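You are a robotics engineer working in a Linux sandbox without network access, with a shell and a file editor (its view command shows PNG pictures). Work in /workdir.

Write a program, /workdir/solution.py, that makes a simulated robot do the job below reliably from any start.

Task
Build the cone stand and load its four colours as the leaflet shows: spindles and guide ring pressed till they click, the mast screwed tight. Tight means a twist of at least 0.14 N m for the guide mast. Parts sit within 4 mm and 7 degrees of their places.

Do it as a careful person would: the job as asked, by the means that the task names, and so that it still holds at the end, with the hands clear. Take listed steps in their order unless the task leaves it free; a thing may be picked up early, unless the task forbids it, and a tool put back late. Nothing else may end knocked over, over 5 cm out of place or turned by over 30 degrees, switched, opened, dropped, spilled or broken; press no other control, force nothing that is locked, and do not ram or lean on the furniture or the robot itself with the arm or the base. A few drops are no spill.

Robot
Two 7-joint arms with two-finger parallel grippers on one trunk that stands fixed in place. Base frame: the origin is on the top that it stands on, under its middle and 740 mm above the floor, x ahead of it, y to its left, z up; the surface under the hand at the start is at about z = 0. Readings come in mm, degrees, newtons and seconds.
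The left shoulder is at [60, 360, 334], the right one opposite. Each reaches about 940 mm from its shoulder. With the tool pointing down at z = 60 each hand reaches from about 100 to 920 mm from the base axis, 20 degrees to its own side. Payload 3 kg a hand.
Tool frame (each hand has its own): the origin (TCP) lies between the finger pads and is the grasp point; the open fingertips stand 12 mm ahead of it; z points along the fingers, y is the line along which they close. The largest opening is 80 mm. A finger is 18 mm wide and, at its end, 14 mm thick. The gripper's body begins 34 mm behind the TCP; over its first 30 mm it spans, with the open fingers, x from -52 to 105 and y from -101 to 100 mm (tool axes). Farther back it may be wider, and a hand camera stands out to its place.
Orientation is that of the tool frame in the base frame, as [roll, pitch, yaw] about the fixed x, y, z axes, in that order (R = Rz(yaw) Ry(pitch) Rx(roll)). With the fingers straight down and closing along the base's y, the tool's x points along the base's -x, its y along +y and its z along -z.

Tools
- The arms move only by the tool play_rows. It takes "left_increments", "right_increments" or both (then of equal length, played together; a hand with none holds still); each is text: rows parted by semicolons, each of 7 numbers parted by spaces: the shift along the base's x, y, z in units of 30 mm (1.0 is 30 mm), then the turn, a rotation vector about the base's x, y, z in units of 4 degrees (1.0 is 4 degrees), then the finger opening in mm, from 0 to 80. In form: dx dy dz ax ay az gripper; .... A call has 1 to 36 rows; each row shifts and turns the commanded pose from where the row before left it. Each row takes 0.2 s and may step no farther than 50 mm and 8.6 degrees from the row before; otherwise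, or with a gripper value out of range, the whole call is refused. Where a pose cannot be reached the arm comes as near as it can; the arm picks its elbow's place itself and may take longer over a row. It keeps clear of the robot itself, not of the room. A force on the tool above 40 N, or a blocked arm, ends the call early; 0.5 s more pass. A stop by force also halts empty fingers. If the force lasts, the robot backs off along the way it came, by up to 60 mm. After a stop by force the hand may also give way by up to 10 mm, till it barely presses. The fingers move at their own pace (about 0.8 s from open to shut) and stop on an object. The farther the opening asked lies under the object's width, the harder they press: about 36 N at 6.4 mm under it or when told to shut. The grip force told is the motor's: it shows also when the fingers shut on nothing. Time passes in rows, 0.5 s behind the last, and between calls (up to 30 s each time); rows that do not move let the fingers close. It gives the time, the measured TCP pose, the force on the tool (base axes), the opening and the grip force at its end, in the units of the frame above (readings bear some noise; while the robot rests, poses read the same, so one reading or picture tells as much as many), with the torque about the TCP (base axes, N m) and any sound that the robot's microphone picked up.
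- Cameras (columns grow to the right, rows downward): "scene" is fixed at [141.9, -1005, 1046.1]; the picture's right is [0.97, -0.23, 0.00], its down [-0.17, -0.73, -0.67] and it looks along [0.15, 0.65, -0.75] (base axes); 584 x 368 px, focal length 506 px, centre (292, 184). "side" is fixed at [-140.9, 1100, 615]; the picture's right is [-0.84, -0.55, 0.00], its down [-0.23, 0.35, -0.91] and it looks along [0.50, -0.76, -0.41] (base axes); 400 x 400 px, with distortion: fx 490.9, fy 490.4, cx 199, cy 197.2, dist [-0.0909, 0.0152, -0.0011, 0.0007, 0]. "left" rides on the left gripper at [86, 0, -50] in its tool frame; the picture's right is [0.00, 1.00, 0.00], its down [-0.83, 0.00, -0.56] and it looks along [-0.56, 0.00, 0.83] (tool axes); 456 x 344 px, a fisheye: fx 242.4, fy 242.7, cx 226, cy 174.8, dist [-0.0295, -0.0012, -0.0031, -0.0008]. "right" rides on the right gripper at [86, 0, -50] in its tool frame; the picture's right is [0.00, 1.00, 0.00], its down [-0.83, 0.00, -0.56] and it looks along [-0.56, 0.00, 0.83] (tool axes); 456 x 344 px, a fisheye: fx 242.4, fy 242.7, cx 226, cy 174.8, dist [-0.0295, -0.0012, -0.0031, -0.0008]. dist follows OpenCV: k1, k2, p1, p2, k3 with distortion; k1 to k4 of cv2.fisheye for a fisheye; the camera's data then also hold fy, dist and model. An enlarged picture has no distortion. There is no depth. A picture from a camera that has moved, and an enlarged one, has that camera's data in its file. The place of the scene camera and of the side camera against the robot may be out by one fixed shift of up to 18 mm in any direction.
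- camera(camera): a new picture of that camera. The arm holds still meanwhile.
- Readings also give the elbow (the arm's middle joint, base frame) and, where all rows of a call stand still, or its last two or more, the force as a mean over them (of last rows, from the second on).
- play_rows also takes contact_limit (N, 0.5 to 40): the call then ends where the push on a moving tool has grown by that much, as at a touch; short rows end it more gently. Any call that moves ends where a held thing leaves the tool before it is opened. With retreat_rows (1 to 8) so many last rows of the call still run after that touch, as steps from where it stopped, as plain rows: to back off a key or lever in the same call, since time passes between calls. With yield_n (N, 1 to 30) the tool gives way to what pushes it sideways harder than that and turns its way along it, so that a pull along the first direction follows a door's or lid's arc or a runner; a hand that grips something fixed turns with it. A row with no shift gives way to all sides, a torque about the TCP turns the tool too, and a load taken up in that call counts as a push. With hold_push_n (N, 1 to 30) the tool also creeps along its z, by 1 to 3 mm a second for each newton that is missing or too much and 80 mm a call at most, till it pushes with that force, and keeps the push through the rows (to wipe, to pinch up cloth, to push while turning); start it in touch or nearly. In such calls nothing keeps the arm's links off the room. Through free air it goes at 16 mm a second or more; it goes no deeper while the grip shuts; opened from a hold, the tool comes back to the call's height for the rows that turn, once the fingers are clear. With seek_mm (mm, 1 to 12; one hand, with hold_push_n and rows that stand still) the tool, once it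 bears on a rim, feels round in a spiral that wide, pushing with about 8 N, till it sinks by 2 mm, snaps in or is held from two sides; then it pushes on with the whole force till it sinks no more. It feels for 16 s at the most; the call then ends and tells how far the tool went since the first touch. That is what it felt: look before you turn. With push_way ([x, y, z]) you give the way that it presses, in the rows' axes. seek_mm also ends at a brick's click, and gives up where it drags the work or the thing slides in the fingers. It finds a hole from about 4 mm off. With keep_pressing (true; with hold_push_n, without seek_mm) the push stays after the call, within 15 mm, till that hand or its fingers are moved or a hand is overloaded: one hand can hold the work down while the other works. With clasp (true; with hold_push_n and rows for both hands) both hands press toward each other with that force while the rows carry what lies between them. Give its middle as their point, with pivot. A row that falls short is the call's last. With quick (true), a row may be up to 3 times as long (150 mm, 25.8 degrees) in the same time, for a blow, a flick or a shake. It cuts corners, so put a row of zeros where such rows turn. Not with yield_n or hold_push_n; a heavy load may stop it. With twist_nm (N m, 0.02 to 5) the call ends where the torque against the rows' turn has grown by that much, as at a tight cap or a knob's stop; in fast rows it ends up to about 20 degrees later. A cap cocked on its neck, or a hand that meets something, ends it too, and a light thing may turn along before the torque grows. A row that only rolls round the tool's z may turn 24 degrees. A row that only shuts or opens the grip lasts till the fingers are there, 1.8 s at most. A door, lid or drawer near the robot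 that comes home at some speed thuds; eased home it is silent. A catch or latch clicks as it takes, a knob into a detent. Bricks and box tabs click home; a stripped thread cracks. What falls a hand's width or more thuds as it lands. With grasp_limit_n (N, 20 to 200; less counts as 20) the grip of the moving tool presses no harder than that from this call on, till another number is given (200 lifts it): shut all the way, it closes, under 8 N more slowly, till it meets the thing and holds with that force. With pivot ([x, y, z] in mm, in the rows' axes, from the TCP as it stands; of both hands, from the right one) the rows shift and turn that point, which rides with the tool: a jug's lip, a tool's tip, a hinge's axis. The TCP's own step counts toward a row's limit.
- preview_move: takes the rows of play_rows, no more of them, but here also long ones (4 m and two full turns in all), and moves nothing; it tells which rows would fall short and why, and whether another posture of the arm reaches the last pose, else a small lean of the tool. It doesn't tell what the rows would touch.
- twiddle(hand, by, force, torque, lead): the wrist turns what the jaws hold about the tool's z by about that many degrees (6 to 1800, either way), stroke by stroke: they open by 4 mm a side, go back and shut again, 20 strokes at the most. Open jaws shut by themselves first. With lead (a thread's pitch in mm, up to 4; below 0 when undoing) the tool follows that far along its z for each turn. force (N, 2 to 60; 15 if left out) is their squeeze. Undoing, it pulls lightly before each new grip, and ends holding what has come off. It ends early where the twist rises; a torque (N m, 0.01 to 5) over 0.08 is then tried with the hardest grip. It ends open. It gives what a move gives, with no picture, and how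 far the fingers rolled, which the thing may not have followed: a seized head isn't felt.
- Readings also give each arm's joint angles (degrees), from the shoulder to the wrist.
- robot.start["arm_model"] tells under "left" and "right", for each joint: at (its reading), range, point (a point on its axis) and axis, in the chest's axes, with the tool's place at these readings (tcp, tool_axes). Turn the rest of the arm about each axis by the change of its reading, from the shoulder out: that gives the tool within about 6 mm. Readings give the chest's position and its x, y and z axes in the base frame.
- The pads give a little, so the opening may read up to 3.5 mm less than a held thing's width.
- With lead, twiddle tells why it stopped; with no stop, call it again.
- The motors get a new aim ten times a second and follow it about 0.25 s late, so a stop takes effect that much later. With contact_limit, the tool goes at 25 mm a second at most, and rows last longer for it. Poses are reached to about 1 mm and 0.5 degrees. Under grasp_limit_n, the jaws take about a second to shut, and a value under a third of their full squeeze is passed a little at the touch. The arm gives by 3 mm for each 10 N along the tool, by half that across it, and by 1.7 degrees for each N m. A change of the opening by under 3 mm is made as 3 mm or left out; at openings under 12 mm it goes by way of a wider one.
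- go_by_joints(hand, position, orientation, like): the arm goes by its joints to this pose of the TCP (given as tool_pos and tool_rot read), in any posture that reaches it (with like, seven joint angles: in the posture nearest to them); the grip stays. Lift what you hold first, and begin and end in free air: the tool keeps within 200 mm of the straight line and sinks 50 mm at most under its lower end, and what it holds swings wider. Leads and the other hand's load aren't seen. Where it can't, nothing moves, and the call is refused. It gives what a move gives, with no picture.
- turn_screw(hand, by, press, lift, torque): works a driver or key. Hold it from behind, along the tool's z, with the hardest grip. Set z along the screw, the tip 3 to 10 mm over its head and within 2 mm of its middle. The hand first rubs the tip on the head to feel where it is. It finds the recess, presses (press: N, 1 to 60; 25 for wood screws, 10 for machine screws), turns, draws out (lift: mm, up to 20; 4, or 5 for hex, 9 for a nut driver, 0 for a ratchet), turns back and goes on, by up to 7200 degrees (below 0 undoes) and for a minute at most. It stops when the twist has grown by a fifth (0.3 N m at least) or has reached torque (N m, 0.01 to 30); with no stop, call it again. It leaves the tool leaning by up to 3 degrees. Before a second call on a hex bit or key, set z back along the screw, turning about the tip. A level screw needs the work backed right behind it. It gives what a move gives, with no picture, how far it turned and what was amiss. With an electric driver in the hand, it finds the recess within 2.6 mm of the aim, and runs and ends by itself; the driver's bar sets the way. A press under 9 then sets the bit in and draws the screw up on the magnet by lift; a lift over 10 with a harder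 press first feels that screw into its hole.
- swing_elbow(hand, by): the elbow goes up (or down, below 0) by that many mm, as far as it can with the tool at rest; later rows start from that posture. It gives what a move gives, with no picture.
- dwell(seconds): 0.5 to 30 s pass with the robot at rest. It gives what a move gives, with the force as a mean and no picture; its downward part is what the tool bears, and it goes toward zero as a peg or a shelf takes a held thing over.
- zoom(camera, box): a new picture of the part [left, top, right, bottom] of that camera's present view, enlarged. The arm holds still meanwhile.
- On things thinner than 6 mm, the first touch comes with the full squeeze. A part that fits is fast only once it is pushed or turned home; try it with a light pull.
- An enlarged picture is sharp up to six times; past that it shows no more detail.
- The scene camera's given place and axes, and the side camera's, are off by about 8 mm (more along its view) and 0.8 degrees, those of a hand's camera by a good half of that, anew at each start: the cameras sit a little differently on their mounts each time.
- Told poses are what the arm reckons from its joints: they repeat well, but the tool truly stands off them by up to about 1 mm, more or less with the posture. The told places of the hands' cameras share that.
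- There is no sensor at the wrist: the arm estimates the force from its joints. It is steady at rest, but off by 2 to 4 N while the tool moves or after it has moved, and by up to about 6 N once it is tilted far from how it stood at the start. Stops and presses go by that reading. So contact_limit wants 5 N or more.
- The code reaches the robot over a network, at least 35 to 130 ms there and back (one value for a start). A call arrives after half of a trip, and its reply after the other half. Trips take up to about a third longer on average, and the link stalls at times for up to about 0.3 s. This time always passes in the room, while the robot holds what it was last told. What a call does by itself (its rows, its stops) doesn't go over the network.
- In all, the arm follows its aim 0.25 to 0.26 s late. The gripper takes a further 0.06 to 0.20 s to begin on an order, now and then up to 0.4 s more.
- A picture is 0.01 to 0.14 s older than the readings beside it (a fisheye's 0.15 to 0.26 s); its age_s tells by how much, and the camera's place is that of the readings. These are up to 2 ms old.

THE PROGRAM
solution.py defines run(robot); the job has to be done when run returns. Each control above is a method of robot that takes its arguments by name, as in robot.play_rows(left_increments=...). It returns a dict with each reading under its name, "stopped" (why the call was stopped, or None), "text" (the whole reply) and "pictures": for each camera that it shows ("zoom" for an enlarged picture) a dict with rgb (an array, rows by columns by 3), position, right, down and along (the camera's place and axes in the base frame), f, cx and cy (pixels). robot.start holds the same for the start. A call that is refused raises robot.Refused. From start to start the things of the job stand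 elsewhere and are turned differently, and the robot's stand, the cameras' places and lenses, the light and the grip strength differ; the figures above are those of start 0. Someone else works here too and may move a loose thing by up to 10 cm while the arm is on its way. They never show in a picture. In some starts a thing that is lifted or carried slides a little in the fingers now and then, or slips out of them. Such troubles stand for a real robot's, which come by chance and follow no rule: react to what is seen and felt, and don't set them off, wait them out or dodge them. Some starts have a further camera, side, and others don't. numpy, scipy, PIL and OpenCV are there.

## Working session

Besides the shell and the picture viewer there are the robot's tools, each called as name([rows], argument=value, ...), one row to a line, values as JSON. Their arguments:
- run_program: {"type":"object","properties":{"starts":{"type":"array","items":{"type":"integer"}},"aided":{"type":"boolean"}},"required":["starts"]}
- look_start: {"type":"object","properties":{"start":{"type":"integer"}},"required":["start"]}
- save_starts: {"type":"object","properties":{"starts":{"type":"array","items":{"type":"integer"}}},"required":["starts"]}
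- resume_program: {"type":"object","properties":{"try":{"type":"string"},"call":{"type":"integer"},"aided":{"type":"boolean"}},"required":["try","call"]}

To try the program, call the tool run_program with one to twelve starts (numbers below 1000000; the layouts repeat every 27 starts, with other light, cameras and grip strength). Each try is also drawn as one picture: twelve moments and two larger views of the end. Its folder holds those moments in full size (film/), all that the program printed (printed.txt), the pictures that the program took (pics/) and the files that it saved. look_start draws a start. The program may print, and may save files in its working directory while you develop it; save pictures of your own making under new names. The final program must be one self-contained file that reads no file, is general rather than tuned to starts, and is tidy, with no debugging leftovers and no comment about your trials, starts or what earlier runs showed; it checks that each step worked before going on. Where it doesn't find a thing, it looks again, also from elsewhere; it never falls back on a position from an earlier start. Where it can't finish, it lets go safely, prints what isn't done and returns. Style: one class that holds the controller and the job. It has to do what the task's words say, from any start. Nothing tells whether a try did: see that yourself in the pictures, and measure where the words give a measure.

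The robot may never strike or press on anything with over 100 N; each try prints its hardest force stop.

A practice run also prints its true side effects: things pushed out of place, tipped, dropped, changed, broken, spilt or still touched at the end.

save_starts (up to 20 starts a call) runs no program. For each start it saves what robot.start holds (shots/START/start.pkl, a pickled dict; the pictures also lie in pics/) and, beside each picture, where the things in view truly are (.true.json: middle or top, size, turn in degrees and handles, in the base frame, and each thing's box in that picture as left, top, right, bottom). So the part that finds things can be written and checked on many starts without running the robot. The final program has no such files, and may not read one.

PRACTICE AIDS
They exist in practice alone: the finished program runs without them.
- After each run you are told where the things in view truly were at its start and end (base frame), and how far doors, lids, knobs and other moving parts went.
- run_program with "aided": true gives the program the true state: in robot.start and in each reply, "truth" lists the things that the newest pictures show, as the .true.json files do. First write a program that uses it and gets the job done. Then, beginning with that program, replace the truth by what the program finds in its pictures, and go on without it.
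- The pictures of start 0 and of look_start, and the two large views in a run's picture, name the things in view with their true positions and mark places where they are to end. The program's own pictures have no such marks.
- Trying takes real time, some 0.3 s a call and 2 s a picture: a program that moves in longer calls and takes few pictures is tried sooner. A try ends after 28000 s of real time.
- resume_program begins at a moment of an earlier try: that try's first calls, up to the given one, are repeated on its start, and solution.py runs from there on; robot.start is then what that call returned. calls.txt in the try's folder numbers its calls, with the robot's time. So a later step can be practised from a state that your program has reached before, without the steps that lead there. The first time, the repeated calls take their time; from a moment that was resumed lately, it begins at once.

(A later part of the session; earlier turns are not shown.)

```bash
cd /workdir; cat src/20_move.py src/30_see.py
```

```text
    # ------------------------------------------------------------------ motion

    @staticmethod
    def other(hand):
        return HANDS[1 - HANDS.index(hand)]

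    def between(self, hand, start, end, shares, swing):
        """Poses on a straight leg, or on a swing round the arm's own axis that the wrist can follow."""
        shares = np.asarray(shares, float)[:, None]
        if not swing:
            return start + shares * np.r_[end[:3] - start[:3], self.wrap(end[3] - start[3]), end[4] - start[4]]
        arm = self.arms[hand]
        first, last = (np.array([self.apart(p, arm.foot), self.bearing(p[:3] - arm.foot), p[2],
                                 self.wrist_roll(hand, p), p[4]]) for p in (start, end))
        reach, bearing, height, roll, lean = (first + shares * (last - first)).T
        return np.c_[arm.foot[0] + reach * np.cos(np.radians(bearing)), arm.foot[1] + reach * np.sin(np.radians(bearing)),
                     height, bearing + 180 - arm.side * roll, lean]

    def steps_needed(self, hand, start, end, swing, shift, turn):
        change = np.diff(self.between(hand, start, end, np.linspace(0, 1, 9), swing), axis=0)
        return 8 * max(np.linalg.norm(change[:, :3], axis=1).max() / shift,
                       np.linalg.norm(change[:, 3:], axis=1).max() / turn)

    def rows(self, hand, rows, **options):
        """Plays rows of (shift, rotation vector), minding the commanded pose."""
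        arm = self.arms[hand]
        text = ";".join(" ".join("%.5f" % value for value in (*(shift / 30), *(turn / 4), arm.opening))
                        for shift, turn in rows)
        reply = self.call("play_rows", **{hand + "_increments": text}, **options)
        place, axes = arm.aim
        for shift, turn in rows:
            place, axes = place + shift, Rotation.from_rotvec(turn, degrees=True).as_matrix() @ axes
        now = self.measured(hand)
        followed = np.linalg.norm(now[0] - place) < 2 and np.abs(now[1] - axes).max() < 0.03
        arm.aim = (place, axes) if followed and not reply["stopped"] and "hold_push_n" not in options else now
        if self.warned_of_loss(reply):
            self.check_grip(hand)
        return reply

    @staticmethod
    def warned_of_loss(reply):
        return "left the tool" in (reply["stopped"] or "")

    def rest(self, hand, count=1, **options):
        return self.rows(hand, [(np.zeros(3), np.zeros(3))] * count, **options)

    def set_opening(self, hand, opening):
        self.arms[hand].opening = float(np.clip(opening, 0, 80))
        self.rest(hand, 2)

    def leg(self, hand, goal, swing=False, speed=40.0):
        """A move through free air, which has to get there."""
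        if not self.glide(hand, goal, swing, speed)["stopped"] and not self.arrived(hand, goal):
            if np.linalg.norm(self.pose(hand)[:3] - goal[:3]) < 15:
                self.glide(hand, goal)
        if not self.arrived(hand, goal):
            raise self.Trouble("the %s hand did not get to its pose" % hand)

    def glide(self, hand, goal, swing=False, speed=40.0, **options):
        """One eased move toward a pose."""
        arm, start = self.arms[hand], self.pose(hand)
        start[:3] = arm.aim[0]
        needed = self.steps_needed(hand, start, goal, swing, speed, 7.0)
        count = int(np.ceil(needed)) + 1
        if count > 2 and "contact_limit" not in options:
            pace = np.minimum(np.minimum(np.arange(1, count + 2), np.arange(count + 1, 0, -1)) / 2.5, 1)
        else:
            pace = np.ones(count)
        poses = self.between(hand, start, goal, np.cumsum(pace) / pace.sum(), swing)
        skew = Rotation.from_matrix(arm.aim[1] @ self.axes(start).T).as_rotvec()
        place, axes = arm.aim
        rows = []
        for number, pose in enumerate(poses, 1):
            turned = Rotation.from_rotvec(skew * (1 - number / len(poses))).as_matrix() @ self.axes(pose)
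            rows.append((pose[:3] - place, Rotation.from_matrix(turned @ axes.T).as_rotvec(degrees=True)))
            place, axes = pose[:3], turned
        for first in range(0, len(rows), MAX_ROWS):
            reply = self.rows(hand, rows[first:first + MAX_ROWS], **options)
            if reply["stopped"]:
                break
        if self.warned_of_loss(reply) and not self.arrived(hand, goal):
            return self.glide(hand, goal, swing, speed, **options)
        return reply

    def arrived(self, hand, goal):
        place, axes = self.measured(hand)
        return np.linalg.norm(place - goal[:3]) < 4 and np.abs(axes - self.axes(goal)).max() < 0.05

    def stand_off(self, hand, pose, height):
        """The pose at this height, drawn away from the other arm's column if that is near."""
        result = pose.copy()
        result[2] = height
        away = (pose[:3] - self.arms[self.other(hand)].foot)[:2]
        short = 290 - np.linalg.norm(away)
        if short > 0 and height > pose[2] + 60:
            toward_own = (self.arms[hand].foot - pose[:3])[:2]
            result[:2] += short * self.unit(self.unit(away) + self.unit(toward_own))
        return result

    def route(self, hand, start, angles, goal, spheres, load=None):
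        """The lowest clear way over the loose things: its legs (pose, swing) and the joint angles at its end."""
        arm, hang = self.arms[hand], 15.0
        if load is not None:
            hang = max((load[:, 3] - load[:, :3] @ self.axes(pose)[2]).max() for pose in (start, goal))
        lowest = CARRY_FLOOR + hang + (75 if load is None else 0)
        if self.apart(goal, start) < 15 and abs(self.wrap(goal[3] - start[3])) < 20:
            gap, end = self.sweep(hand, self.between(hand, start, goal, np.linspace(0.25, 1, 4), False), angles,
                                  spheres, arm.opening, load)
            if gap > 2:
                return [(goal, False)], end
        best = None
        for height in np.arange(max(lowest, min(start[2], goal[2])), 470, 30.0):
            if height < max(start[2], goal[2]) - 100:
                continue
            over_start = self.stand_off(hand, start, max(height, start[2]))
            over_goal = self.stand_off(hand, goal, max(height, goal[2]))
            legs = [(over_start, False), (over_goal, True), (goal, False)]
            if np.any(over_goal[:2] != goal[:2]):
                legs.insert(2, (self.raised(goal, 30), False))
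            if np.any(over_start[:2] != start[:2]):
                legs.insert(0, (self.raised(start, 30), False))
            here, end, slack, used = start, angles, np.inf, []
            for pose, swing in legs:
                needed = self.steps_needed(hand, here, pose, swing, 22.0, 10.0)
                if needed > 0.05:
                    shares = np.linspace(0, 1, int(needed) + 2)[1:]
                    gap, end = self.sweep(hand, self.between(hand, here, pose, shares, swing), end, spheres,
                                          arm.opening, load)
                    slack = min(slack, gap - 12 if swing else gap - 1)
                    used.append((pose, swing))
                    if end is None:
                        break
                here = pose
            if slack > 0:
                return used, end
            if slack > -6 and (best is None or slack > best[0]):
                best = (slack, used, end)
        return best[1:] if best else (None, None)

    def travel(self, hand, goal):
        """Takes a hand, and what it holds, to a pose by a clear way."""
        arm = self.arms[hand]
        self.unpark(hand)
        load = self.load(arm.held)
        spheres = self.surroundings(hand)
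        legs, _ = self.route(hand, self.pose(hand), self.joints(hand), goal, spheres, load)
        if legs is None and load is None:
            self.withdraw(hand)
            legs, _ = self.route(hand, self.pose(hand), self.joints(hand), goal, spheres)
        if legs is None:
            raise self.Trouble("there is no clear way for the %s hand" % hand)
        for pose, swing in legs:
            self.leg(hand, pose, swing, 42.0 if load is None else 30.0)
            if swing and load is None:
                self.straighten(hand)

    def load(self, held):
        """The spheres of what a hand holds, in its tool frame, with room for it to slide."""
        if held is None:
            return None
        return np.vstack([self.placed(held.thing.kind, held.foot - slide * held.axis, held.axis)
                          for slide in (0, SLIDE_ROOM)])

    def by_joints(self, hand, angles, place, axes):
        self.call("go_by_joints", hand=hand, position=[float(v) for v in place], like=[float(v) for v in angles],
                  orientation=Rotation.from_matrix(axes).as_euler("xyz", degrees=True).tolist())
        self.arms[hand].aim = self.measured(hand)

    def straighten(self, hand):
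        """Brings an elbow that has wandered sideways back up, in free air."""
        pose = self.raised(self.pose(hand), 15)
        angles = self.solve(hand, pose)
        if angles is None or np.abs(angles - self.joints(hand)).max() < 20:
            return
        if self.clearance(hand, angles, pose, self.surroundings(hand), self.arms[hand].opening) > 15:
            try:
                self.by_joints(hand, angles, pose[:3], self.axes(pose))
            except self.robot.Refused:
                pass

    def home(self, hand, bearing=0.0):
        """A pose high over the table, in easy reach, at this bearing outward from the arm's axis."""
        arm = self.arms[hand]
        direction = -arm.side * bearing
        return np.array([*(arm.foot + self.yawed(direction) @ [460, 0, 370]), direction + 180, 0.0])

    def withdraw(self, hand):
        """Lifts the hand out of where it is and takes it home."""
        pose = self.pose(hand)
        if pose[2] < 300:
            self.glide(hand, self.raised(pose, 30), contact_limit=15)
            over = self.stand_off(hand, pose, 300.0)
            while self.solve(hand, over, self.joints(hand)) is None and np.linalg.norm(over[:2] - [350, 0]) > 30:
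                over[:2] += 25 * self.unit(np.array([350, 0]) - over[:2])
            self.leg(hand, over)
        self.leg(hand, self.home(hand), swing=True)
        self.straighten(hand)

    def parked_angles(self, hand, point):
        """The idle posture: hand swung outward, the shoulder's narrow side facing the point."""
        arm = self.arms[hand]
        facing = float(np.clip(arm.side * self.bearing(point - arm.foot), -30, 70))
        if arm.facing is not None and (abs(facing - arm.facing) < 8 or self.apart(point, arm.foot) > 380):
            facing = arm.facing
        return np.array([facing, -12, -75 - facing, 112, 0, 70, 0])

    def park(self, hand, point):
        """Gets an arm out of the way of work at this point."""
        arm = self.arms[hand]
        angles = self.parked_angles(hand, point)
        if arm.facing is None:
            self.travel(hand, self.home(hand, 75))
        if arm.facing != angles[0]:
            self.by_joints(hand, angles, *self.forward(hand, angles)[:2])
            arm.facing = angles[0]

    def unpark(self, hand):
        arm = self.arms[hand]
        if arm.facing is not None:
            pose = self.home(hand, 75)
            self.by_joints(hand, self.solve(hand, pose), pose[:3], self.axes(pose))
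            arm.facing = None


    # ------------------------------------------------------------------ pictures

    def look(self, hand, point=None, radius=None):
        """A view from a hand's camera: all that it sees, or enlarged round a point."""
        if not self.settled:
            self.call("dwell", seconds=0.7)
        if point is None:
            return self.view(hand, self.call("camera", camera=hand)["pictures"][hand])
        arm, (place, turn) = self.arms[hand], self.measured(hand)
        whole = SimpleNamespace(lens=arm.lens, eye=place + turn @ arm.mount[0], axes=turn @ arm.mount[1])
        half = max(38.0, arm.lens["f"] * np.arctan(radius / np.linalg.norm(point - whole.eye)))
        size = np.array(arm.lens["rgb"].shape[1::-1])
        half = min(half, size.min() / 2)
        middle = np.clip(self.project(whole, point), half, size - half)
        box = [int(value) for value in (*(middle - half), *(middle + half))]
        return self.view(hand, self.call("zoom", camera=hand, box=box)["pictures"]["zoom"])

    def view(self, hand, picture):
        arm, rgb = self.arms[hand], picture["rgb"].astype(np.float32)
        if arm.white is None:
            pixels = rgb[20:220, 80:-80].reshape(-1, 3)
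            arm.white = np.median(pixels[pixels.sum(1) > np.median(pixels.sum(1))], axis=0)
        colour = cv2.GaussianBlur(rgb, (0, 0), 0.8) / arm.white
        if picture.get("model") == "fisheye":
            arm.exposure = np.clip(np.percentile(colour[10:250, 50:-50].min(2), 82), 0.7, 1.5)
        view = SimpleNamespace(hand=hand, lens=picture, tool=self.measured(hand), opening=self.state[hand + "_width"],
                               hsv=cv2.cvtColor(colour / np.float32(arm.exposure), cv2.COLOR_RGB2HSV),
                               tone=np.log(rgb + 15), slopes={}, tints={})
        view.eye, view.axes = self.camera_place(view, arm.camera_error)
        return view

    @staticmethod
    def camera_place(view, error):
        """The camera's place and axes, put right by its error (shift, turn) in the tool frame."""
        lens, turn = view.lens, view.tool[1]
        axes = np.array([lens["right"], lens["down"], lens["along"]]).T
        return (np.array(lens["position"]) + turn @ error[:3],
                Rotation.from_rotvec(turn @ error[3:], degrees=True).as_matrix() @ axes)

    @staticmethod
    def project(view, points):
        lens, local = view.lens, (points - view.eye) @ view.axes
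        if lens.get("model") == "fisheye":
            aside = np.maximum(np.linalg.norm(local[..., :2], axis=-1), 1e-9)
            angle = np.minimum(np.arctan2(aside, local[..., 2]), 1.5)
            scale = angle * np.polyval([*lens["dist"][::-1], 1], angle ** 2) / aside
        else:
            scale = 1 / np.maximum(local[..., 2], 1e-3)
        return local[..., :2] * scale[..., None] * [lens["f"], lens.get("fy", lens["f"])] + [lens["cx"], lens["cy"]]

    @staticmethod
    def sample(image, pixels):
        pixels = np.clip(pixels, -1e4, 1e4).astype(np.float32)
        return cv2.remap(image, pixels[..., 0], pixels[..., 1], cv2.INTER_LINEAR)

    def tint(self, view, name):
        """How well each pixel has this colour, from 0 to 1."""
        if name not in view.tints:
            hue, slack, saturation, brightness = TINTS[name]
            view.tints[name] = np.float32(np.interp(np.abs(self.wrap(view.hsv[..., 0] - hue)), (slack / 2, slack), (1, 0))
                                          * np.interp(view.hsv[..., 1], saturation, (0, 1, 1, 0))
                                          * np.interp(view.hsv[..., 2], brightness, (0, 1, 1, 0)))
        return view.tints[name]

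    def tint_at(self, view, name, points):
        """The mean of a colour over those of the points that are in sight."""
        values = self.sample(self.tint(view, name), self.project(view, points)[None])[0]
        seen = self.in_sight(view, points)
        return float(values[seen].mean()) if seen.any() else 0.0

    def in_sight(self, view, points):
        """Which points lie in the picture, with no finger before them."""
        pixels, (place, turn) = self.project(view, points), view.tool
        seen = np.all((pixels > 3) & (pixels < np.array(view.tone.shape[1::-1]) - 4), axis=-1)
        eye = (view.eye - place) @ turn
        rays = (points - view.eye) @ turn
        rays = np.where(np.abs(rays) < 1e-9, 1e-9, rays)
        for low, high in self.hand_boxes(view.opening)[[0, -4, -3, -2, -1]]:
            first, second = (low - eye) / rays, (high - eye) / rays
            enters, leaves = np.minimum(first, second).max(-1), np.maximum(first, second).min(-1)
            seen &= ~((enters < leaves) & (enters > 0) & (enters < 1))
        return seen

    def shown(self, view, edges, without=()):
        """Those edge points that are in sight, with no known thing before them."""
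        spheres, held = self.standing(without), self.arms[view.hand].held
        if held is not None and not self.among(held.thing, without):
            spheres = np.vstack([spheres, self.placed(held.thing.kind, *self.carried(held, *view.tool))])
        rays, offsets = edges[:, :3] - view.eye, spheres[:, :3] - view.eye
        lengths = (rays ** 2).sum(1)[:, None]
        share = rays @ offsets.T / lengths
        hidden = ((offsets ** 2).sum(1) - share ** 2 * lengths < spheres[:, 3] ** 2) & (share > 0) & (share < 0.98)
        return edges[self.in_sight(view, edges[:, :3]) & ~hidden.any(1)]

    def blot_known(self, view, name):
        """Wipes a colour out of a view wherever a known thing shows."""
        image, spheres = self.tint(view, name), self.standing()
        radii = view.lens["f"] * (spheres[:, 3] + 1.5) / np.linalg.norm(spheres[:, :3] - view.eye, axis=1)
        for pixel, radius in zip(self.project(view, spheres[:, :3]), radii):
            cv2.circle(image, tuple(int(value) for value in pixel.round()), int(round(radius)), 0, -1)

    def spots(self, views, tint, heights, half, yaws=(0,), count=4):
        """The best places (x, y, yaw, z) for a level patch of a colour that all the views show.

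        The patch is a disc of this radius, or a rectangle of these half sides.
        """
        step = 2.0
        reach = int(np.linalg.norm(half) / step + 8)
        patch = step * (np.indices((2 * reach + 1, 2 * reach + 1)).transpose(1, 2, 0) - reach)
        kernels = []
        for yaw in yaws:
            outside = (np.linalg.norm(patch, axis=-1) - half if np.isscalar(half)
                       else (np.abs(patch @ self.yawed(yaw)[:2, :2]) - half).max(-1))
            inner, band = outside <= 0, (outside > 3) & (outside < 14)
            kernels.append(inner / inner.sum() - 0.8 * band / band.sum())
        xs, ys = np.meshgrid(*(np.arange(low, high, step) for low, high in TABLE), indexing="ij")
        best, where = np.zeros(xs.shape, np.float32), np.zeros((*xs.shape, 2))
        for height in heights:
            level, chart = np.dstack([xs, ys, np.full(xs.shape, height)]), np.ones(xs.shape, np.float32)
            for view in views:
                chart = np.minimum(chart, self.sample(self.tint(view, tint), self.project(view, level)))
            for view in views:
                chart[chart > 0] *= self.in_sight(view, level[chart > 0])
            for yaw, kernel in zip(yaws, kernels):
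                score = cv2.filter2D(chart, -1, kernel)
                where[score > best] = yaw, height
                best = np.maximum(best, score)
        found = []
        while len(found) < count and best.max() > 0.08:
            i, j = np.unravel_index(best.argmax(), best.shape)
            found.append(np.array([xs[i, j], ys[i, j], *where[i, j]]))
            cv2.circle(best, (int(j), int(i)), int(max(1.4 * np.min(half), 20) / step), 0, -1)
        return found

    # ------------------------------------------------------------------ fitting edges

    def edge_strength(self, view, points, directions, blur):
        """How clearly the picture has an edge along each direction at each point, from 0 to 1."""
        blur = round(1.2 * 1.4 ** max(0, round(np.log(blur / 1.2) / np.log(1.4))), 2)
        if blur not in view.slopes:
            soft = cv2.GaussianBlur(view.tone, (0, 0), blur) * (0.31 * np.hypot(blur, 1.0))
            view.slopes[blur] = cv2.Sobel(soft, -1, 1, 0), cv2.Sobel(soft, -1, 0, 1)
        pixels = self.project(view, points)
        along = self.unit(self.project(view, points + 0.1 * directions) - pixels)
        across_x, across_y = (self.sample(slope, pixels) for slope in view.slopes[blur])
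        cos, sin = along[..., :1], along[..., 1:]
        strength = np.maximum(np.linalg.norm(across_y * cos - across_x * sin, axis=-1)
                              - np.linalg.norm(across_x * cos + across_y * sin, axis=-1), 0)
        return strength / (strength + 0.1)

    def match(self, sights, pivot, freedoms, reluctance=0.0):
        """Moves model edges onto the pictures'. Each sight is a view with its edges (point, direction).

        Each freedom is the largest shift and turn about the pivot that is tried, as six numbers. With reluctance,
        a larger move has to fit the better. Returns the shift, the turn and how well the edges fit, from 0 to 1.
        """
        sights = [(view, edges) for view, edges in sights if len(edges) >= 8]
        if not sights:
            return np.zeros(3), np.eye(3), 0.0
        freedoms, size = np.array(freedoms, float), len(freedoms)

        def moved(edges, amounts):
            twists = amounts @ freedoms
            turns = Rotation.from_rotvec(twists[:, 3:], degrees=True).as_matrix().transpose(0, 2, 1)
            return pivot + twists[:, None, :3] + (edges[:, :3] - pivot) @ turns, edges[:, 3:] @ turns

        def scores(amounts, blur):
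            strengths = np.hstack([self.edge_strength(view, *moved(edges, amounts), blur) for view, edges in sights])
            return strengths.mean(1) - reluctance * (amounts ** 2).sum(1)

        def sways(view, edges):
            pixels = self.project(view, edges[:, :3])
            across = self.unit(self.project(view, edges[:, :3] + 0.1 * edges[:, 3:]) - pixels)[:, ::-1] * [1, -1]
            return ((self.project(view, moved(edges, 0.01 * np.eye(size))[0]) - pixels) * across).sum(-1) * 100

        sway = np.hstack([sways(*sight) for sight in sights])
        spans = np.maximum(np.sqrt((sway ** 2).mean(1)), 1.0)
        coarse = max(1.2, (np.prod(2 * spans) / 1500) ** (1 / size))
        grid = np.array(list(itertools.product(*(np.linspace(-1, 1, 2 * int(np.ceil(span / coarse)) + 1)
                                                 for span in spans))))
        values, vectors = np.linalg.eigh(sway @ sway.T / sway.shape[1])
        around = np.array([one for one in itertools.product((0, -1, 1), repeat=size) if np.count_nonzero(one) < 3])
        around = around @ (vectors / np.sqrt(values + 4)).T
        ranking, best = scores(grid, 0.9 * coarse), (-1.0, None)
        for _ in range(4):
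            amounts, step = grid[ranking.argmax()], coarse / 1.5
            ranking[np.abs((grid - amounts) * spans).max(1) < 2.5 * coarse] = -1
            while step > 0.12:
                trials = np.clip(amounts + step * around, -1, 1)
                results = scores(trials, max(1.2, step))
                amounts = trials[results.argmax()]
                step *= 0.5 if results.argmax() == 0 else 0.93
            best = max(best, (results.max(), amounts), key=lambda entry: entry[0])
        twist = best[1] @ freedoms
        return twist[:3], Rotation.from_rotvec(twist[3:], degrees=True).as_matrix(), float(best[0])

    @staticmethod
    def level_freedoms(shift, turn=0.0, lift=0.0):
        rows = [[shift, 0, 0, 0, 0, 0], [0, shift, 0, 0, 0, 0], [0, 0, lift, 0, 0, 0], [0, 0, 0, 0, 0, turn]]
        return [row for row in rows if any(row)]

    def line(self, start, end, count):
        """Edge points (point, direction) on a line."""
        start, end = np.asarray(start, float), np.asarray(end, float)
        shares = (np.arange(count)[:, None] + 0.5) / count
        return np.c_[start + shares * (end - start), np.tile(self.unit(end - start), (count, 1))]

    @staticmethod
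    def circle(middle, radius, count):
        """Edge points on a level circle."""
        angles = 2 * np.pi * np.arange(count) / count
        cos, sin, zero = np.cos(angles), np.sin(angles), np.zeros(count)
        return np.c_[middle + radius * np.c_[cos, sin, zero], -sin, cos, zero]

    def slab_edges(self, name, slab, eye=None):
        """The top edges and the empty holes of the plate or the block, and its lower edges that face an eye."""
        shape = SLABS[name]
        edges = [self.circle(self.on(slab, hole, shape["top"]), HOLE_RADIUS, 16) for hole in self.empty_holes(name)]
        corners = np.array([[1, 1], [-1, 1], [-1, -1], [1, -1]]) * shape["half"]
        for first, second in zip(corners, np.roll(corners, -1, axis=0)):
            count = int(np.linalg.norm(second - first) / 8)
            middle = self.on(slab, (first + second) / 2, 0)
            faces_eye = eye is not None and (eye - middle)[:2] @ (middle - slab)[:2] > 0
            edges += [self.line(self.on(slab, first, z), self.on(slab, second, z), count)
                      for z in ((shape["top"], 0) if faces_eye else (shape["top"],))]
        return np.vstack(edges)

    @staticmethod
    def radius(kind, height):
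        radii, heights = np.array(PARTS[kind]["outline"], float).T
        return np.interp(height, heights, radii, left=0, right=0)

    @staticmethod
    def middle(kind, foot, axis):
        return foot + PARTS[kind]["outline"][-1][1] / 2 * axis

    def part_edges(self, kind, foot, axis, eye):
        """The rims and flanks of a round part that show from the eye."""
        part, frame = PARTS[kind], self.frame_along(axis)
        outline, local = np.array(part["outline"], float), (eye - foot) @ frame
        edges = [self.circle(z * UP, radius, int(12 + 1.4 * radius)) for radius, z in part["rims"]]
        for (r0, z0), (r1, z1) in zip(outline, outline[1:]):
            share = (r0 + (r1 - r0) * (local[2] - z0) / max(z1 - z0, 1e-9)) / np.linalg.norm(local[:2])
            if z1 - z0 > 4 and abs(share) < 1:
                for angle in np.arctan2(local[1], local[0]) + np.array([1, -1]) * np.arccos(share):
                    out = np.array([np.cos(angle), np.sin(angle), 0])
                    edges.append(self.line(r0 * out + z0 * UP, r1 * out + z1 * UP, int(np.clip((z1 - z0) / 2.5, 2, 20))))
        if kind == "ring":
            wire = self.circle(HOOP_HEIGHT * UP, HOOP_RADIUS, 72)
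            aside = np.c_[HOOP_WIRE * self.unit(np.cross(wire[:, 3:], wire[:, :3] - local)), np.zeros((len(wire), 3))]
            edges += [wire + aside, wire - aside]
        edges = np.vstack(edges)
        rays = edges[:, None, :3] + np.geomspace(1, 190, 45)[:, None] * self.unit(local - edges[:, :3])[:, None]
        edges = edges[~np.any(np.linalg.norm(rays[..., :2], axis=2) < self.radius(kind, rays[..., 2]) - 0.25, axis=1)]
        return np.c_[foot + edges[:, :3] @ frame.T, edges[:, 3:] @ frame.T]

    def fit_part(self, views, thing, foot, axis, freedoms, pivot=None, least_shown=0.4, reluctance=0.0):
        """The foot and axis of a part near a guess, and how well its edges fit. A gripped pad is an oval."""
        pivot = foot if pivot is None else pivot
        sunk_below = -np.inf if thing.place is None else SLABS[thing.place.slab]["top"] - 0.5
        for scale in (1.0, 0.25):
            sights, count = [], 0
            for view in views:
                edges = self.part_edges(thing.kind, foot, axis, view.eye)
                if thing.kind == "pad" and self.holder(thing):
                    closing, squash = view.tool[1][:, 1], 1 - view.opening / (2 * self.radius("pad", 0))
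                    edges[:, :3] -= squash * np.outer((edges[:, :3] - foot) @ closing, closing)
                edges = edges[edges[:, 2] > sunk_below]
                sights.append((view, self.shown(view, edges, [thing])))
                count += len(edges)
            shift, turn, score = self.match(sights, pivot, scale * np.array(freedoms, float), reluctance * scale)
            foot, axis, pivot = pivot + shift + turn @ (foot - pivot), turn @ axis, pivot + shift
        return foot, axis, score * min(1.0, sum(len(edges) for _, edges in sights) / max(count, 1) / least_shown)

    def fit_slab(self, view, name, slab, shift, turn):
        """The place of the plate or the block near a guess, and how well its edges fit."""
        edges = self.slab_edges(name, slab, view.eye)
        shown = self.shown(view, edges)
        moved, turned, score = self.match([(view, shown)], self.on(slab, (0, 0), 0), self.level_freedoms(shift, turn))
        return slab + [*moved[:2], self.bearing(turned[:, 0])], score * min(1.0, len(shown) / len(edges) / 0.25)

    def fit_hole(self, view, middle, shift):
        """The middle of a hole near a guess, and how well its rim fits."""
        rim = self.shown(view, self.circle(middle, HOLE_RADIUS, 32))
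        moved, _, score = self.match([(view, rim)], middle, self.level_freedoms(shift))
        return middle + moved, score * min(1.0, len(rim) / 16)
```

```bash
cd /workdir; cat src/40_find.py src/50_plan.py
```

```text
    # ------------------------------------------------------------------ finding things

    def hole_edges(self, slab):
        """The rims of the plate's holes that are still empty."""
        return [self.circle(self.on(slab, hole, PLATE_TOP), HOLE_RADIUS, 16) for hole in HOLES
                if not any(thing.seat is not None and np.all(thing.seat == hole) for thing in self.things)]

    def fit_plate(self, view, slab, shift=14.0, turn=6.0):
        edges = np.vstack([self.slab_edges(slab, (PLATE_HALF, PLATE_HALF), PLATE_TOP, view.eye), *self.hole_edges(slab)])
        return self.fit_slab(view, slab, edges, shift, turn)

    def measure_stand(self, view):
        """Refines the plate's place from its top edges, its holes and the pins that stand in it."""
        middle = self.on(self.plate, (0, 0), 0)
        top = self.slab_edges(self.plate, (PLATE_HALF, PLATE_HALF), PLATE_TOP, middle + UP)
        edges = np.vstack([top, *self.hole_edges(self.plate)])
        groups = [edges[self.unhidden(view, edges[:, :3])]]
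        for thing in self.things:
            if thing.seat is not None and thing.kind in PIN_IN_BLOCK:
                edges = self.part_edges(thing.kind, thing.foot, UP, view.eye)
                groups.append(edges[self.unhidden(view, edges[:, :3], [thing]) & (edges[:, 2] >= PLATE_TOP)])
        shift, turn, score = self.match(view, np.vstack(groups), middle, self.level_freedoms(7, 2.5))
        if score > GOOD_FIT:
            self.set_plate(self.plate + [*shift[:2], self.bearing(turn[:, 0])])

    def set_plate(self, slab):
        self.plate = slab
        for thing in self.things:
            if thing.seat is not None:
                thing.foot = self.on(slab, thing.seat, thing.foot[2])

    def set_block(self, slab):
        self.block = slab
        for thing in self.things:
            if thing.slot is not None:
                thing.foot = self.on(slab, (thing.slot, 0), PIN_IN_BLOCK[thing.kind])

    def find_plate(self, views):
        """Looks for the plate all over the table; its yellow label tells the front."""
        label = [(-87, y) for y in range(-32, 33, 4)]
        best = (GOOD_FIT, None)
        for view in views:
            for spot in self.spots(view, "teal", PLATE_TOP, (PLATE_HALF, PLATE_HALF), range(0, 90, 10), 2):
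                slab, score = self.fit_plate(view, spot, 25, 12)
                turned = [np.array([*slab[:2], self.wrap(slab[2] + turn)]) for turn in (0, 90, 180, 270)]
                yellow = [self.tint_at(view, "yellow", np.array([self.on(one, point, PLATE_TOP) for point in label]))
                          for one in turned]
                if max(yellow) > 0.15 and sorted(yellow)[2] < max(yellow) / 2:
                    best = max(best, (score, turned[int(np.argmax(yellow))]), key=lambda entry: entry[0])
        if best[1] is not None:
            self.set_plate(best[1])
        return best[1] is not None

    def find_block(self, views):
        best = (GOOD_FIT, None)
        for view in views:
            for spot in self.spots(view, "brown", BLOCK_TOP, BLOCK_HALF, range(0, 180, 6), 1):
                slab, score = self.fit_slab(view, spot, self.slab_edges(spot, BLOCK_HALF, BLOCK_TOP, view.eye), 18, 6)
                best = max(best, (score, slab), key=lambda entry: entry[0])
        if best[1] is not None:
            before = 0.0 if self.block is None else self.block[2]
            self.set_block(np.array([*best[1][:2], before + self.wrap(best[1][2] - before, 180)]))
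        return best[1] is not None

    def sort_pins(self, views):
        """Tells which slot of the block holds the mast; the spindles stand in the others."""
        mast, *spindles = [thing for thing in self.things if thing.kind in PIN_IN_BLOCK]
        scores = [sum(self.fit_part(view, mast, self.on(self.block, (slot, 0), PIN_IN_BLOCK["mast"]), UP,
                                    self.level_freedoms(8), sunk_below=110)[2] for view in views)
                  for slot in BLOCK_SLOTS]
        mast.slot = BLOCK_SLOTS[int(np.argmax(scores))]
        others = sorted((slot for slot in BLOCK_SLOTS if slot != mast.slot), key=lambda slot: abs(slot - mast.slot))
        for spindle, slot in zip(spindles, others):
            spindle.slot = slot
        self.set_block(self.block)

    def fit_panel(self, view, sheet, shift, turn):
        """The leaflet's place from the dark square of its view from above."""
        corners = PANEL_MIDDLE + PANEL_HALF * np.array([[1, 1], [-1, 1], [-1, -1], [1, -1], [1, 1]])
        points = [self.on_sheet(sheet, *corner) for corner in corners]
        edges = np.vstack([self.line(start, end, 20) for start, end in zip(points, points[1:])])
        pivot, seen = self.on_sheet(sheet, *PANEL_MIDDLE), self.in_sight(view, edges[:, :3])
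        moved, turned, score = self.match(view, edges[seen], pivot, self.level_freedoms(shift, turn))
        origin = pivot + moved + turned @ (self.on_sheet(sheet, 0, 0) - pivot)
        return np.array([*origin[:2], sheet[2] + self.bearing(turned[:, 0])]), score * min(1.0, seen.mean() / 0.7)

    def read_panel(self, view, sheet):
        """The colour at each corner of the plate as the panel shows it, or None if it is not clear."""
        ring = np.vstack([self.circle(np.zeros(3), radius, 16)[:, :2] for radius in (6.5, 8, 9.5)])
        shares = np.array([[self.tint_at(view, colour, np.array([
            self.on_sheet(sheet, *point) for point in PANEL_MIDDLE + PANEL_SCALE * np.array([-y, x]) + ring]))
            for colour in COLOURS] for x, y in CORNERS])
        order = shares.argmax(1)
        clear = len(set(order)) == len(COLOURS) and np.all(shares.max(1) > 0.04 + 2 * np.sort(shares, axis=1)[:, -2])
        front = np.array([self.on_sheet(sheet, *(PANEL_MIDDLE + [x, 3.5 - PANEL_HALF])) for x in range(-14, 15, 2)])
        return [COLOURS[index] for index in order] if clear and self.tint_at(view, "yellow", front) > 0.1 else None

    def read_leaflet(self, view):
        """Finds the leaflet in a view that the hand still has, and reads the cones' places off it."""
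        middle = self.on_sheet(np.zeros(3), *PANEL_MIDDLE)
        guesses = []
        for spot in self.spots(view, "teal", middle[2], (PANEL_HALF, PANEL_HALF), range(-40, 41, 10), 12):
            if self.plate is None or np.linalg.norm((spot - self.plate)[:2]) > 130:
                origin = spot[:2] - (self.yawed(spot[2]) @ middle)[:2]
                guesses.append(self.fit_panel(view, np.array([*origin, spot[2]]), 16, 25))
        for sheet, score in sorted(guesses, key=lambda guess: -guess[1])[:2]:
            if score > GOOD_FIT:
                close = self.look(view.hand, self.on_sheet(sheet, *PANEL_MIDDLE), 75)
                sheet, score = self.fit_panel(close, sheet, 6, 8)
                plan = self.read_panel(close, sheet) if score > GOOD_FIT else None
                if plan:
                    self.sheet, self.plan = sheet, plan
                    return

    def skin(self, kind, foot, axis, eye):
        """Points on the coloured part of a thing, on the side toward the eye."""
        frame = self.frame_along(axis)
        toward = self.unit(((eye - foot) @ frame) * [1, 1, 0])
        points = []
        for radius, height in PARTS[kind]["skin"]:
            circle = self.circle(height * UP, radius, 16)[:, :3]
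            points.append(circle[circle @ toward > 0.3 * radius])
        return foot + np.vstack(points) @ frame.T

    def recognise(self, view, thing, foot, axis, freedoms, **options):
        """Fits a part near a guess; the score counts only if the colour is right as well."""
        foot, axis, score = self.fit_part(view, thing, foot, axis, freedoms, **options)
        coloured = self.tint_at(view, thing.tint, self.skin(thing.kind, foot, axis, view.eye))
        return foot, axis, score * min(1.0, coloured / 0.3)

    def sightings(self, view, thing):
        """The places (score, foot, axis) where a part like this one stands on the table."""
        height, radius, reach = {"pad": (9, 27, 12), "cone": (55, 24, 25), "ring": (20, 12, 12)}[thing.kind]
        found = []
        for spot in self.spots(view, thing.tint, height, radius, count=8 if thing.kind == "pad" else 3):
            foot, axis, score = self.recognise(view, thing, np.array([*spot[:2], 0]), UP, self.level_freedoms(reach))
            slant = np.linalg.norm((foot - view.eye)[:2]) / view.eye[2]
            if score > PARTS[thing.kind]["sure"] and slant < 1.5:
                found.append((score - 0.1 * slant, foot, axis))
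        return found

    def find_loose(self, views, things):
        """Looks for these parts all over the table; those that are not seen keep their places."""
        seen, found = {}, []
        for thing in things:
            if thing.name not in seen:
                seen[thing.name] = sorted((sighting for view in views for sighting in self.sightings(view, thing)),
                                          key=lambda sighting: -sighting[0])
            taken = [other.foot for other in self.things if other.name == thing.name and other.foot is not None
                     and (any(other is one for one in found) or not any(other is one for one in things))]
            for _, foot, axis in seen[thing.name]:
                if all(np.linalg.norm((foot - place)[:2]) > 35 for place in taken):
                    thing.foot, thing.axis, thing.slot, thing.seat = foot, axis, None, None
                    found.append(thing)
                    break
        return found

    def loose(self):
        """The parts that lie on the table, or should."""
        held = [arm.held.thing for arm in self.arms.values() if arm.held is not None]
        return [thing for thing in self.things if thing.slot is None and thing.seat is None
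                and not any(thing is one for one in held)]

    def refresh(self, view):
        """Checks that what lies round the hand is where it was, and finds it anew if not."""
        def near(place, distance):
            return np.linalg.norm((place - view.tool[0])[:2]) < distance

        if near(self.plate, 200):
            slab, score = self.fit_plate(view, self.plate)
            if score < GOOD_FIT:
                self.find_plate([view])
            elif np.linalg.norm((slab - self.plate)[:2]) > 5 or abs(slab[2] - self.plate[2]) > 2:
                self.set_plate(slab)
            if near(self.plate, 110):
                self.measure_stand(view)
        if near(self.block, 170):
            slab, score = self.fit_slab(view, self.block, self.slab_edges(self.block, BLOCK_HALF, BLOCK_TOP, view.eye),
                                        12, 5)
            if score < GOOD_FIT:
                self.find_block([view])
            elif near(self.block, 110):
                self.set_block(slab)
        gone = [thing for thing in self.loose() if thing.foot is not None and near(thing.foot, 170)
                and self.recognise(view, thing, thing.foot, thing.axis, self.level_freedoms(10))[2]
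                < PARTS[thing.kind]["sure"]]
        self.find_loose([view], gone)

    # ------------------------------------------------------------------ survey and calibration

    def take_stock(self, views):
        """Takes in whatever of the job is not yet known."""
        if self.plate is None:
            self.find_plate(views)
        if self.block is None and self.find_block(views):
            self.sort_pins(views)
        for view in views:
            if self.plan is None:
                self.read_leaflet(view)
        self.find_loose(views, [thing for thing in self.loose() if thing.foot is None and thing.kind not in PIN_IN_BLOCK])

    def survey(self):
        """Looks over the table with both hands, and from further places while anything is missing."""
        for hand in HANDS:
            x, y = self.pose(hand)[:2]
            self.leg(hand, np.array([min(x, 440), y, 360, 180, 0]))
        for x, aside, z, lean in ((380, 240, 340, 20), (400, 330, 380, 25), (400, 170, 360, 5), (330, 400, 360, 30)):
            for hand in HANDS:
                self.leg(hand, np.array([x, -aside * self.arms[hand].side, z, 180, lean], float), swing=True)
            self.take_stock([self.look(hand) for hand in HANDS])
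            if self.plate is not None and self.plan and all(thing.foot is not None for thing in self.things):
                return
        if self.plate is None or self.block is None or self.plan is None:
            raise self.Trouble("the plate, the block or the leaflet was not found")

    def sight_holes(self, hand, roll, lean):
        """A view of the plate with the wrist so turned, and the pixels of the holes that show in it."""
        arm, middle = self.arms[hand], self.on(self.plate, (0, 0), PLATE_TOP)
        heading = self.bearing(middle - arm.foot) + 180 - arm.side * roll
        spheres = self.surroundings(hand)
        for height in (130, 160, 190, 220, 250):
            pose = np.array([*middle[:2], height, heading, lean])
            if self.sweep(hand, [pose], None, spheres, arm.opening)[0] > 25:
                break
        else:
            return []
        self.travel(hand, pose)
        view = self.look(hand, middle, 105)
        slab, score = self.fit_plate(view, self.plate, 20, 4)
        sighted = []
        for hole in HOLES:
            point = self.on(slab, hole, PLATE_TOP)
            shift, _, score = self.match(view, self.circle(point, HOLE_RADIUS, 24), point, self.level_freedoms(6))
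            if score > 0.75 and self.unhidden(view, point[None])[0]:
                sighted.append((view, hole, self.project(view, point + shift)))
        return sighted

    def calibrate(self, hand):
        """Finds how the hand's camera truly sits, from the plate's holes seen with the wrist turned several ways."""
        def misses(values):
            rows = []
            for view, hole, pixel in sighted:
                view.eye, view.axes = self.camera_place(view, values[:6])
                point = self.on(values[6:], hole, PLATE_TOP)
                rows.append((self.project(view, point) - pixel) * np.linalg.norm(point - view.eye) / view.lens["f"])
            return np.r_[np.ravel(rows), 0.03 * values[:3], 0.3 * values[3:6]]

        self.park(self.other(hand), self.on(self.plate, (0, 0), 0))
        for _ in range(3):
            sighted = []
            for roll, lean in ((0, 25), (70, 0), (-20, -18), (-100, 25), (-170, 0)):
                sighted += self.sight_holes(hand, roll, lean)
            if len(sighted) >= 14:
                fit = least_squares(misses, np.r_[np.zeros(6), self.plate], loss="soft_l1", f_scale=0.4)
                if np.percentile(np.abs(fit.fun), 85) < 0.8:
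                    self.arms[hand].camera_error = fit.x[:6]
                    self.set_plate(fit.x[6:])
                    return
            self.travel(hand, np.array([*self.plate[:2], 300, self.pose(hand)[3], 20]))
            self.find_plate([self.look(hand)])
        raise self.Trouble("the %s camera could not be calibrated" % hand)

    # ------------------------------------------------------------------ choosing grips and placings

    def grip_pose(self, thing, heading, lean):
        """The pose at which the fingers hold an upright part."""
        pose = np.array([0, 0, 0, heading, lean], float)
        axes = self.axes(pose)
        pose[:3] = thing.foot + PARTS[thing.kind]["grip"] * thing.axis - PAD_AHEAD * axes[:, 2]
        pose[2] = max(pose[2], thing.foot[2] + 1.5 - 12 * axes[2, 2] + 9 * abs(axes[2, 0]))
        return pose

    def hover_pose(self, thing, grip):
        """The pose over a grip from which the part is looked at."""
        top = thing.foot[2] + PARTS[thing.kind]["outline"][-1][1] * max(thing.axis[2], 0)
        return self.raised(grip, max(top + 40, 120) - grip[2])

    @staticmethod
    def holding(thing, place, axes):
        """How a part lies in the tool frame once the fingers have centred it."""
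        return SimpleNamespace(thing=thing, foot=(thing.foot - place) @ axes * [1, 0, 1], axis=thing.axis @ axes,
                               spoke=thing.spoke @ axes)

    @staticmethod
    def carried(held, place, axes):
        """The foot and axis of a held part in the base frame."""
        return place + axes @ held.foot, axes @ held.axis

    def held_pose(self, held, foot, heading):
        """The pose that stands a held part upright on this foot; the ring's spokes go square to the plate."""
        pose = np.array([0, 0, 0, heading, np.degrees(np.arctan2(held.axis[0], -held.axis[2]))])
        if held.thing.kind == "ring":
            pose[3] += self.wrap(self.plate[2] - self.bearing(self.axes(pose) @ held.spoke), 45)
        pose[:3] = foot - self.axes(pose) @ held.foot
        return pose

    def seat_poses(self, held, seat, heading):
        """The pose over a seat and the one at which the part is let go."""
        part = PARTS[held.thing.kind]
        last = self.held_pose(held, self.on(self.plate, seat, part["home"]), heading)
        over = self.raised(last, part["entry"] - part["home"] + 32)
        if held.thing.kind == "pad":
            last[2] = PAD_RELEASE
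        return over, last

    def cost(self, hand, over, last, spheres, opening):
        """What speaks against going straight down from one pose to another, and the joint angles at the first."""
        poses = self.between(hand, over, last, (1, 0.75, 0.4, 0), False)
        gap, angles = self.sweep(hand, poses[:1], None, spheres, opening)
        if gap > 1:
            more, angles = self.sweep(hand, poses[1:], angles, spheres, opening)
            gap = min(gap, more)
        if gap <= 1:
            return np.inf, None
        limits = self.arms[hand].limits
        room = np.minimum(angles - limits[:, 0], limits[:, 1] - angles)
        return (2 * max(0, 15 - gap) + np.maximum(15 - room, 0).sum() + max(0, 55 - angles[3]) / 2
                + abs(angles[6]) / 40), angles

    def placings(self, hand, held, seat, spheres):
        """The ways (cost, heading, pose over the seat) to put a held part on its seat, the best first."""
        ways = []
        for heading in self.plate[2] + np.arange(0, 360, 45 if held.thing.kind == "ring" else 15):
            over, last = self.seat_poses(held, seat, heading)
            cost = self.cost(hand, over, last, spheres, PARTS[held.thing.kind]["opening"])[0]
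            if cost < np.inf:
                ways.append((cost + self.grudge(held.thing, hand, over), heading, over))
        return sorted(ways, key=lambda way: way[0])

    def grudge(self, thing, hand, pose):
        """The added cost of a pose that is like one that has failed with this part."""
        return sum(12.0 + 25 * (abs(self.wrap(pose[3] - old[3])) < 25) for used, old in thing.failed
                   if used == hand and np.linalg.norm((pose - old)[:2]) < 40)

    def choose_grip(self, thing, seat):
        """The hand, heading and lean with which a part can best be taken up and brought to its seat."""
        options, scenes = [], {}
        for hand in HANDS:
            parked = self.parked_angles(self.other(hand), thing.foot)
            scenes[hand] = self.surroundings(hand, [thing], parked)
        for lean in (0,) if thing.kind == "mast" else (0, 12, 22, -12, 32, -22):
            for hand in HANDS:
                base = 0.6 * abs(lean) + 4 * (lean < 0) + 6 * (self.arms[hand].facing is not None)
                if len(options) >= 6 and base > min(option[0] for option in options):
                    continue
                grips = []
                for heading in np.arange(0, 360, 15) + (0 if thing.slot is None else self.block[2]):
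                    grip = self.grip_pose(thing, heading, lean)
                    over = self.hover_pose(thing, grip)
                    cost, angles = self.cost(hand, over, grip, scenes[hand], PARTS[thing.kind]["opening"])
                    if cost < np.inf:
                        grips.append((cost + self.grudge(thing, hand, grip), grip, over, angles))
                grips = sorted(grips, key=lambda entry: entry[0])[:4]
                if grips:
                    held = self.holding(thing, grips[0][1][:3], self.axes(grips[0][1]))
                    for more, _, target in self.placings(hand, held, seat, scenes[hand])[:2]:
                        options += [(base + cost + more, hand, grip, over, angles, held, target)
                                    for cost, grip, over, angles in grips]
        for _, hand, grip, over, angles, held, target in sorted(options, key=lambda option: option[0])[:30]:
            if (self.route(hand, over, angles, self.home(hand), scenes[hand])[0] is not None
                    and self.route(hand, over, angles, target, scenes[hand], self.load(held))[0] is not None):
                return hand, grip[3], grip[4]
        raise self.Trouble("no hand can get at the %s" % thing.name)
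```

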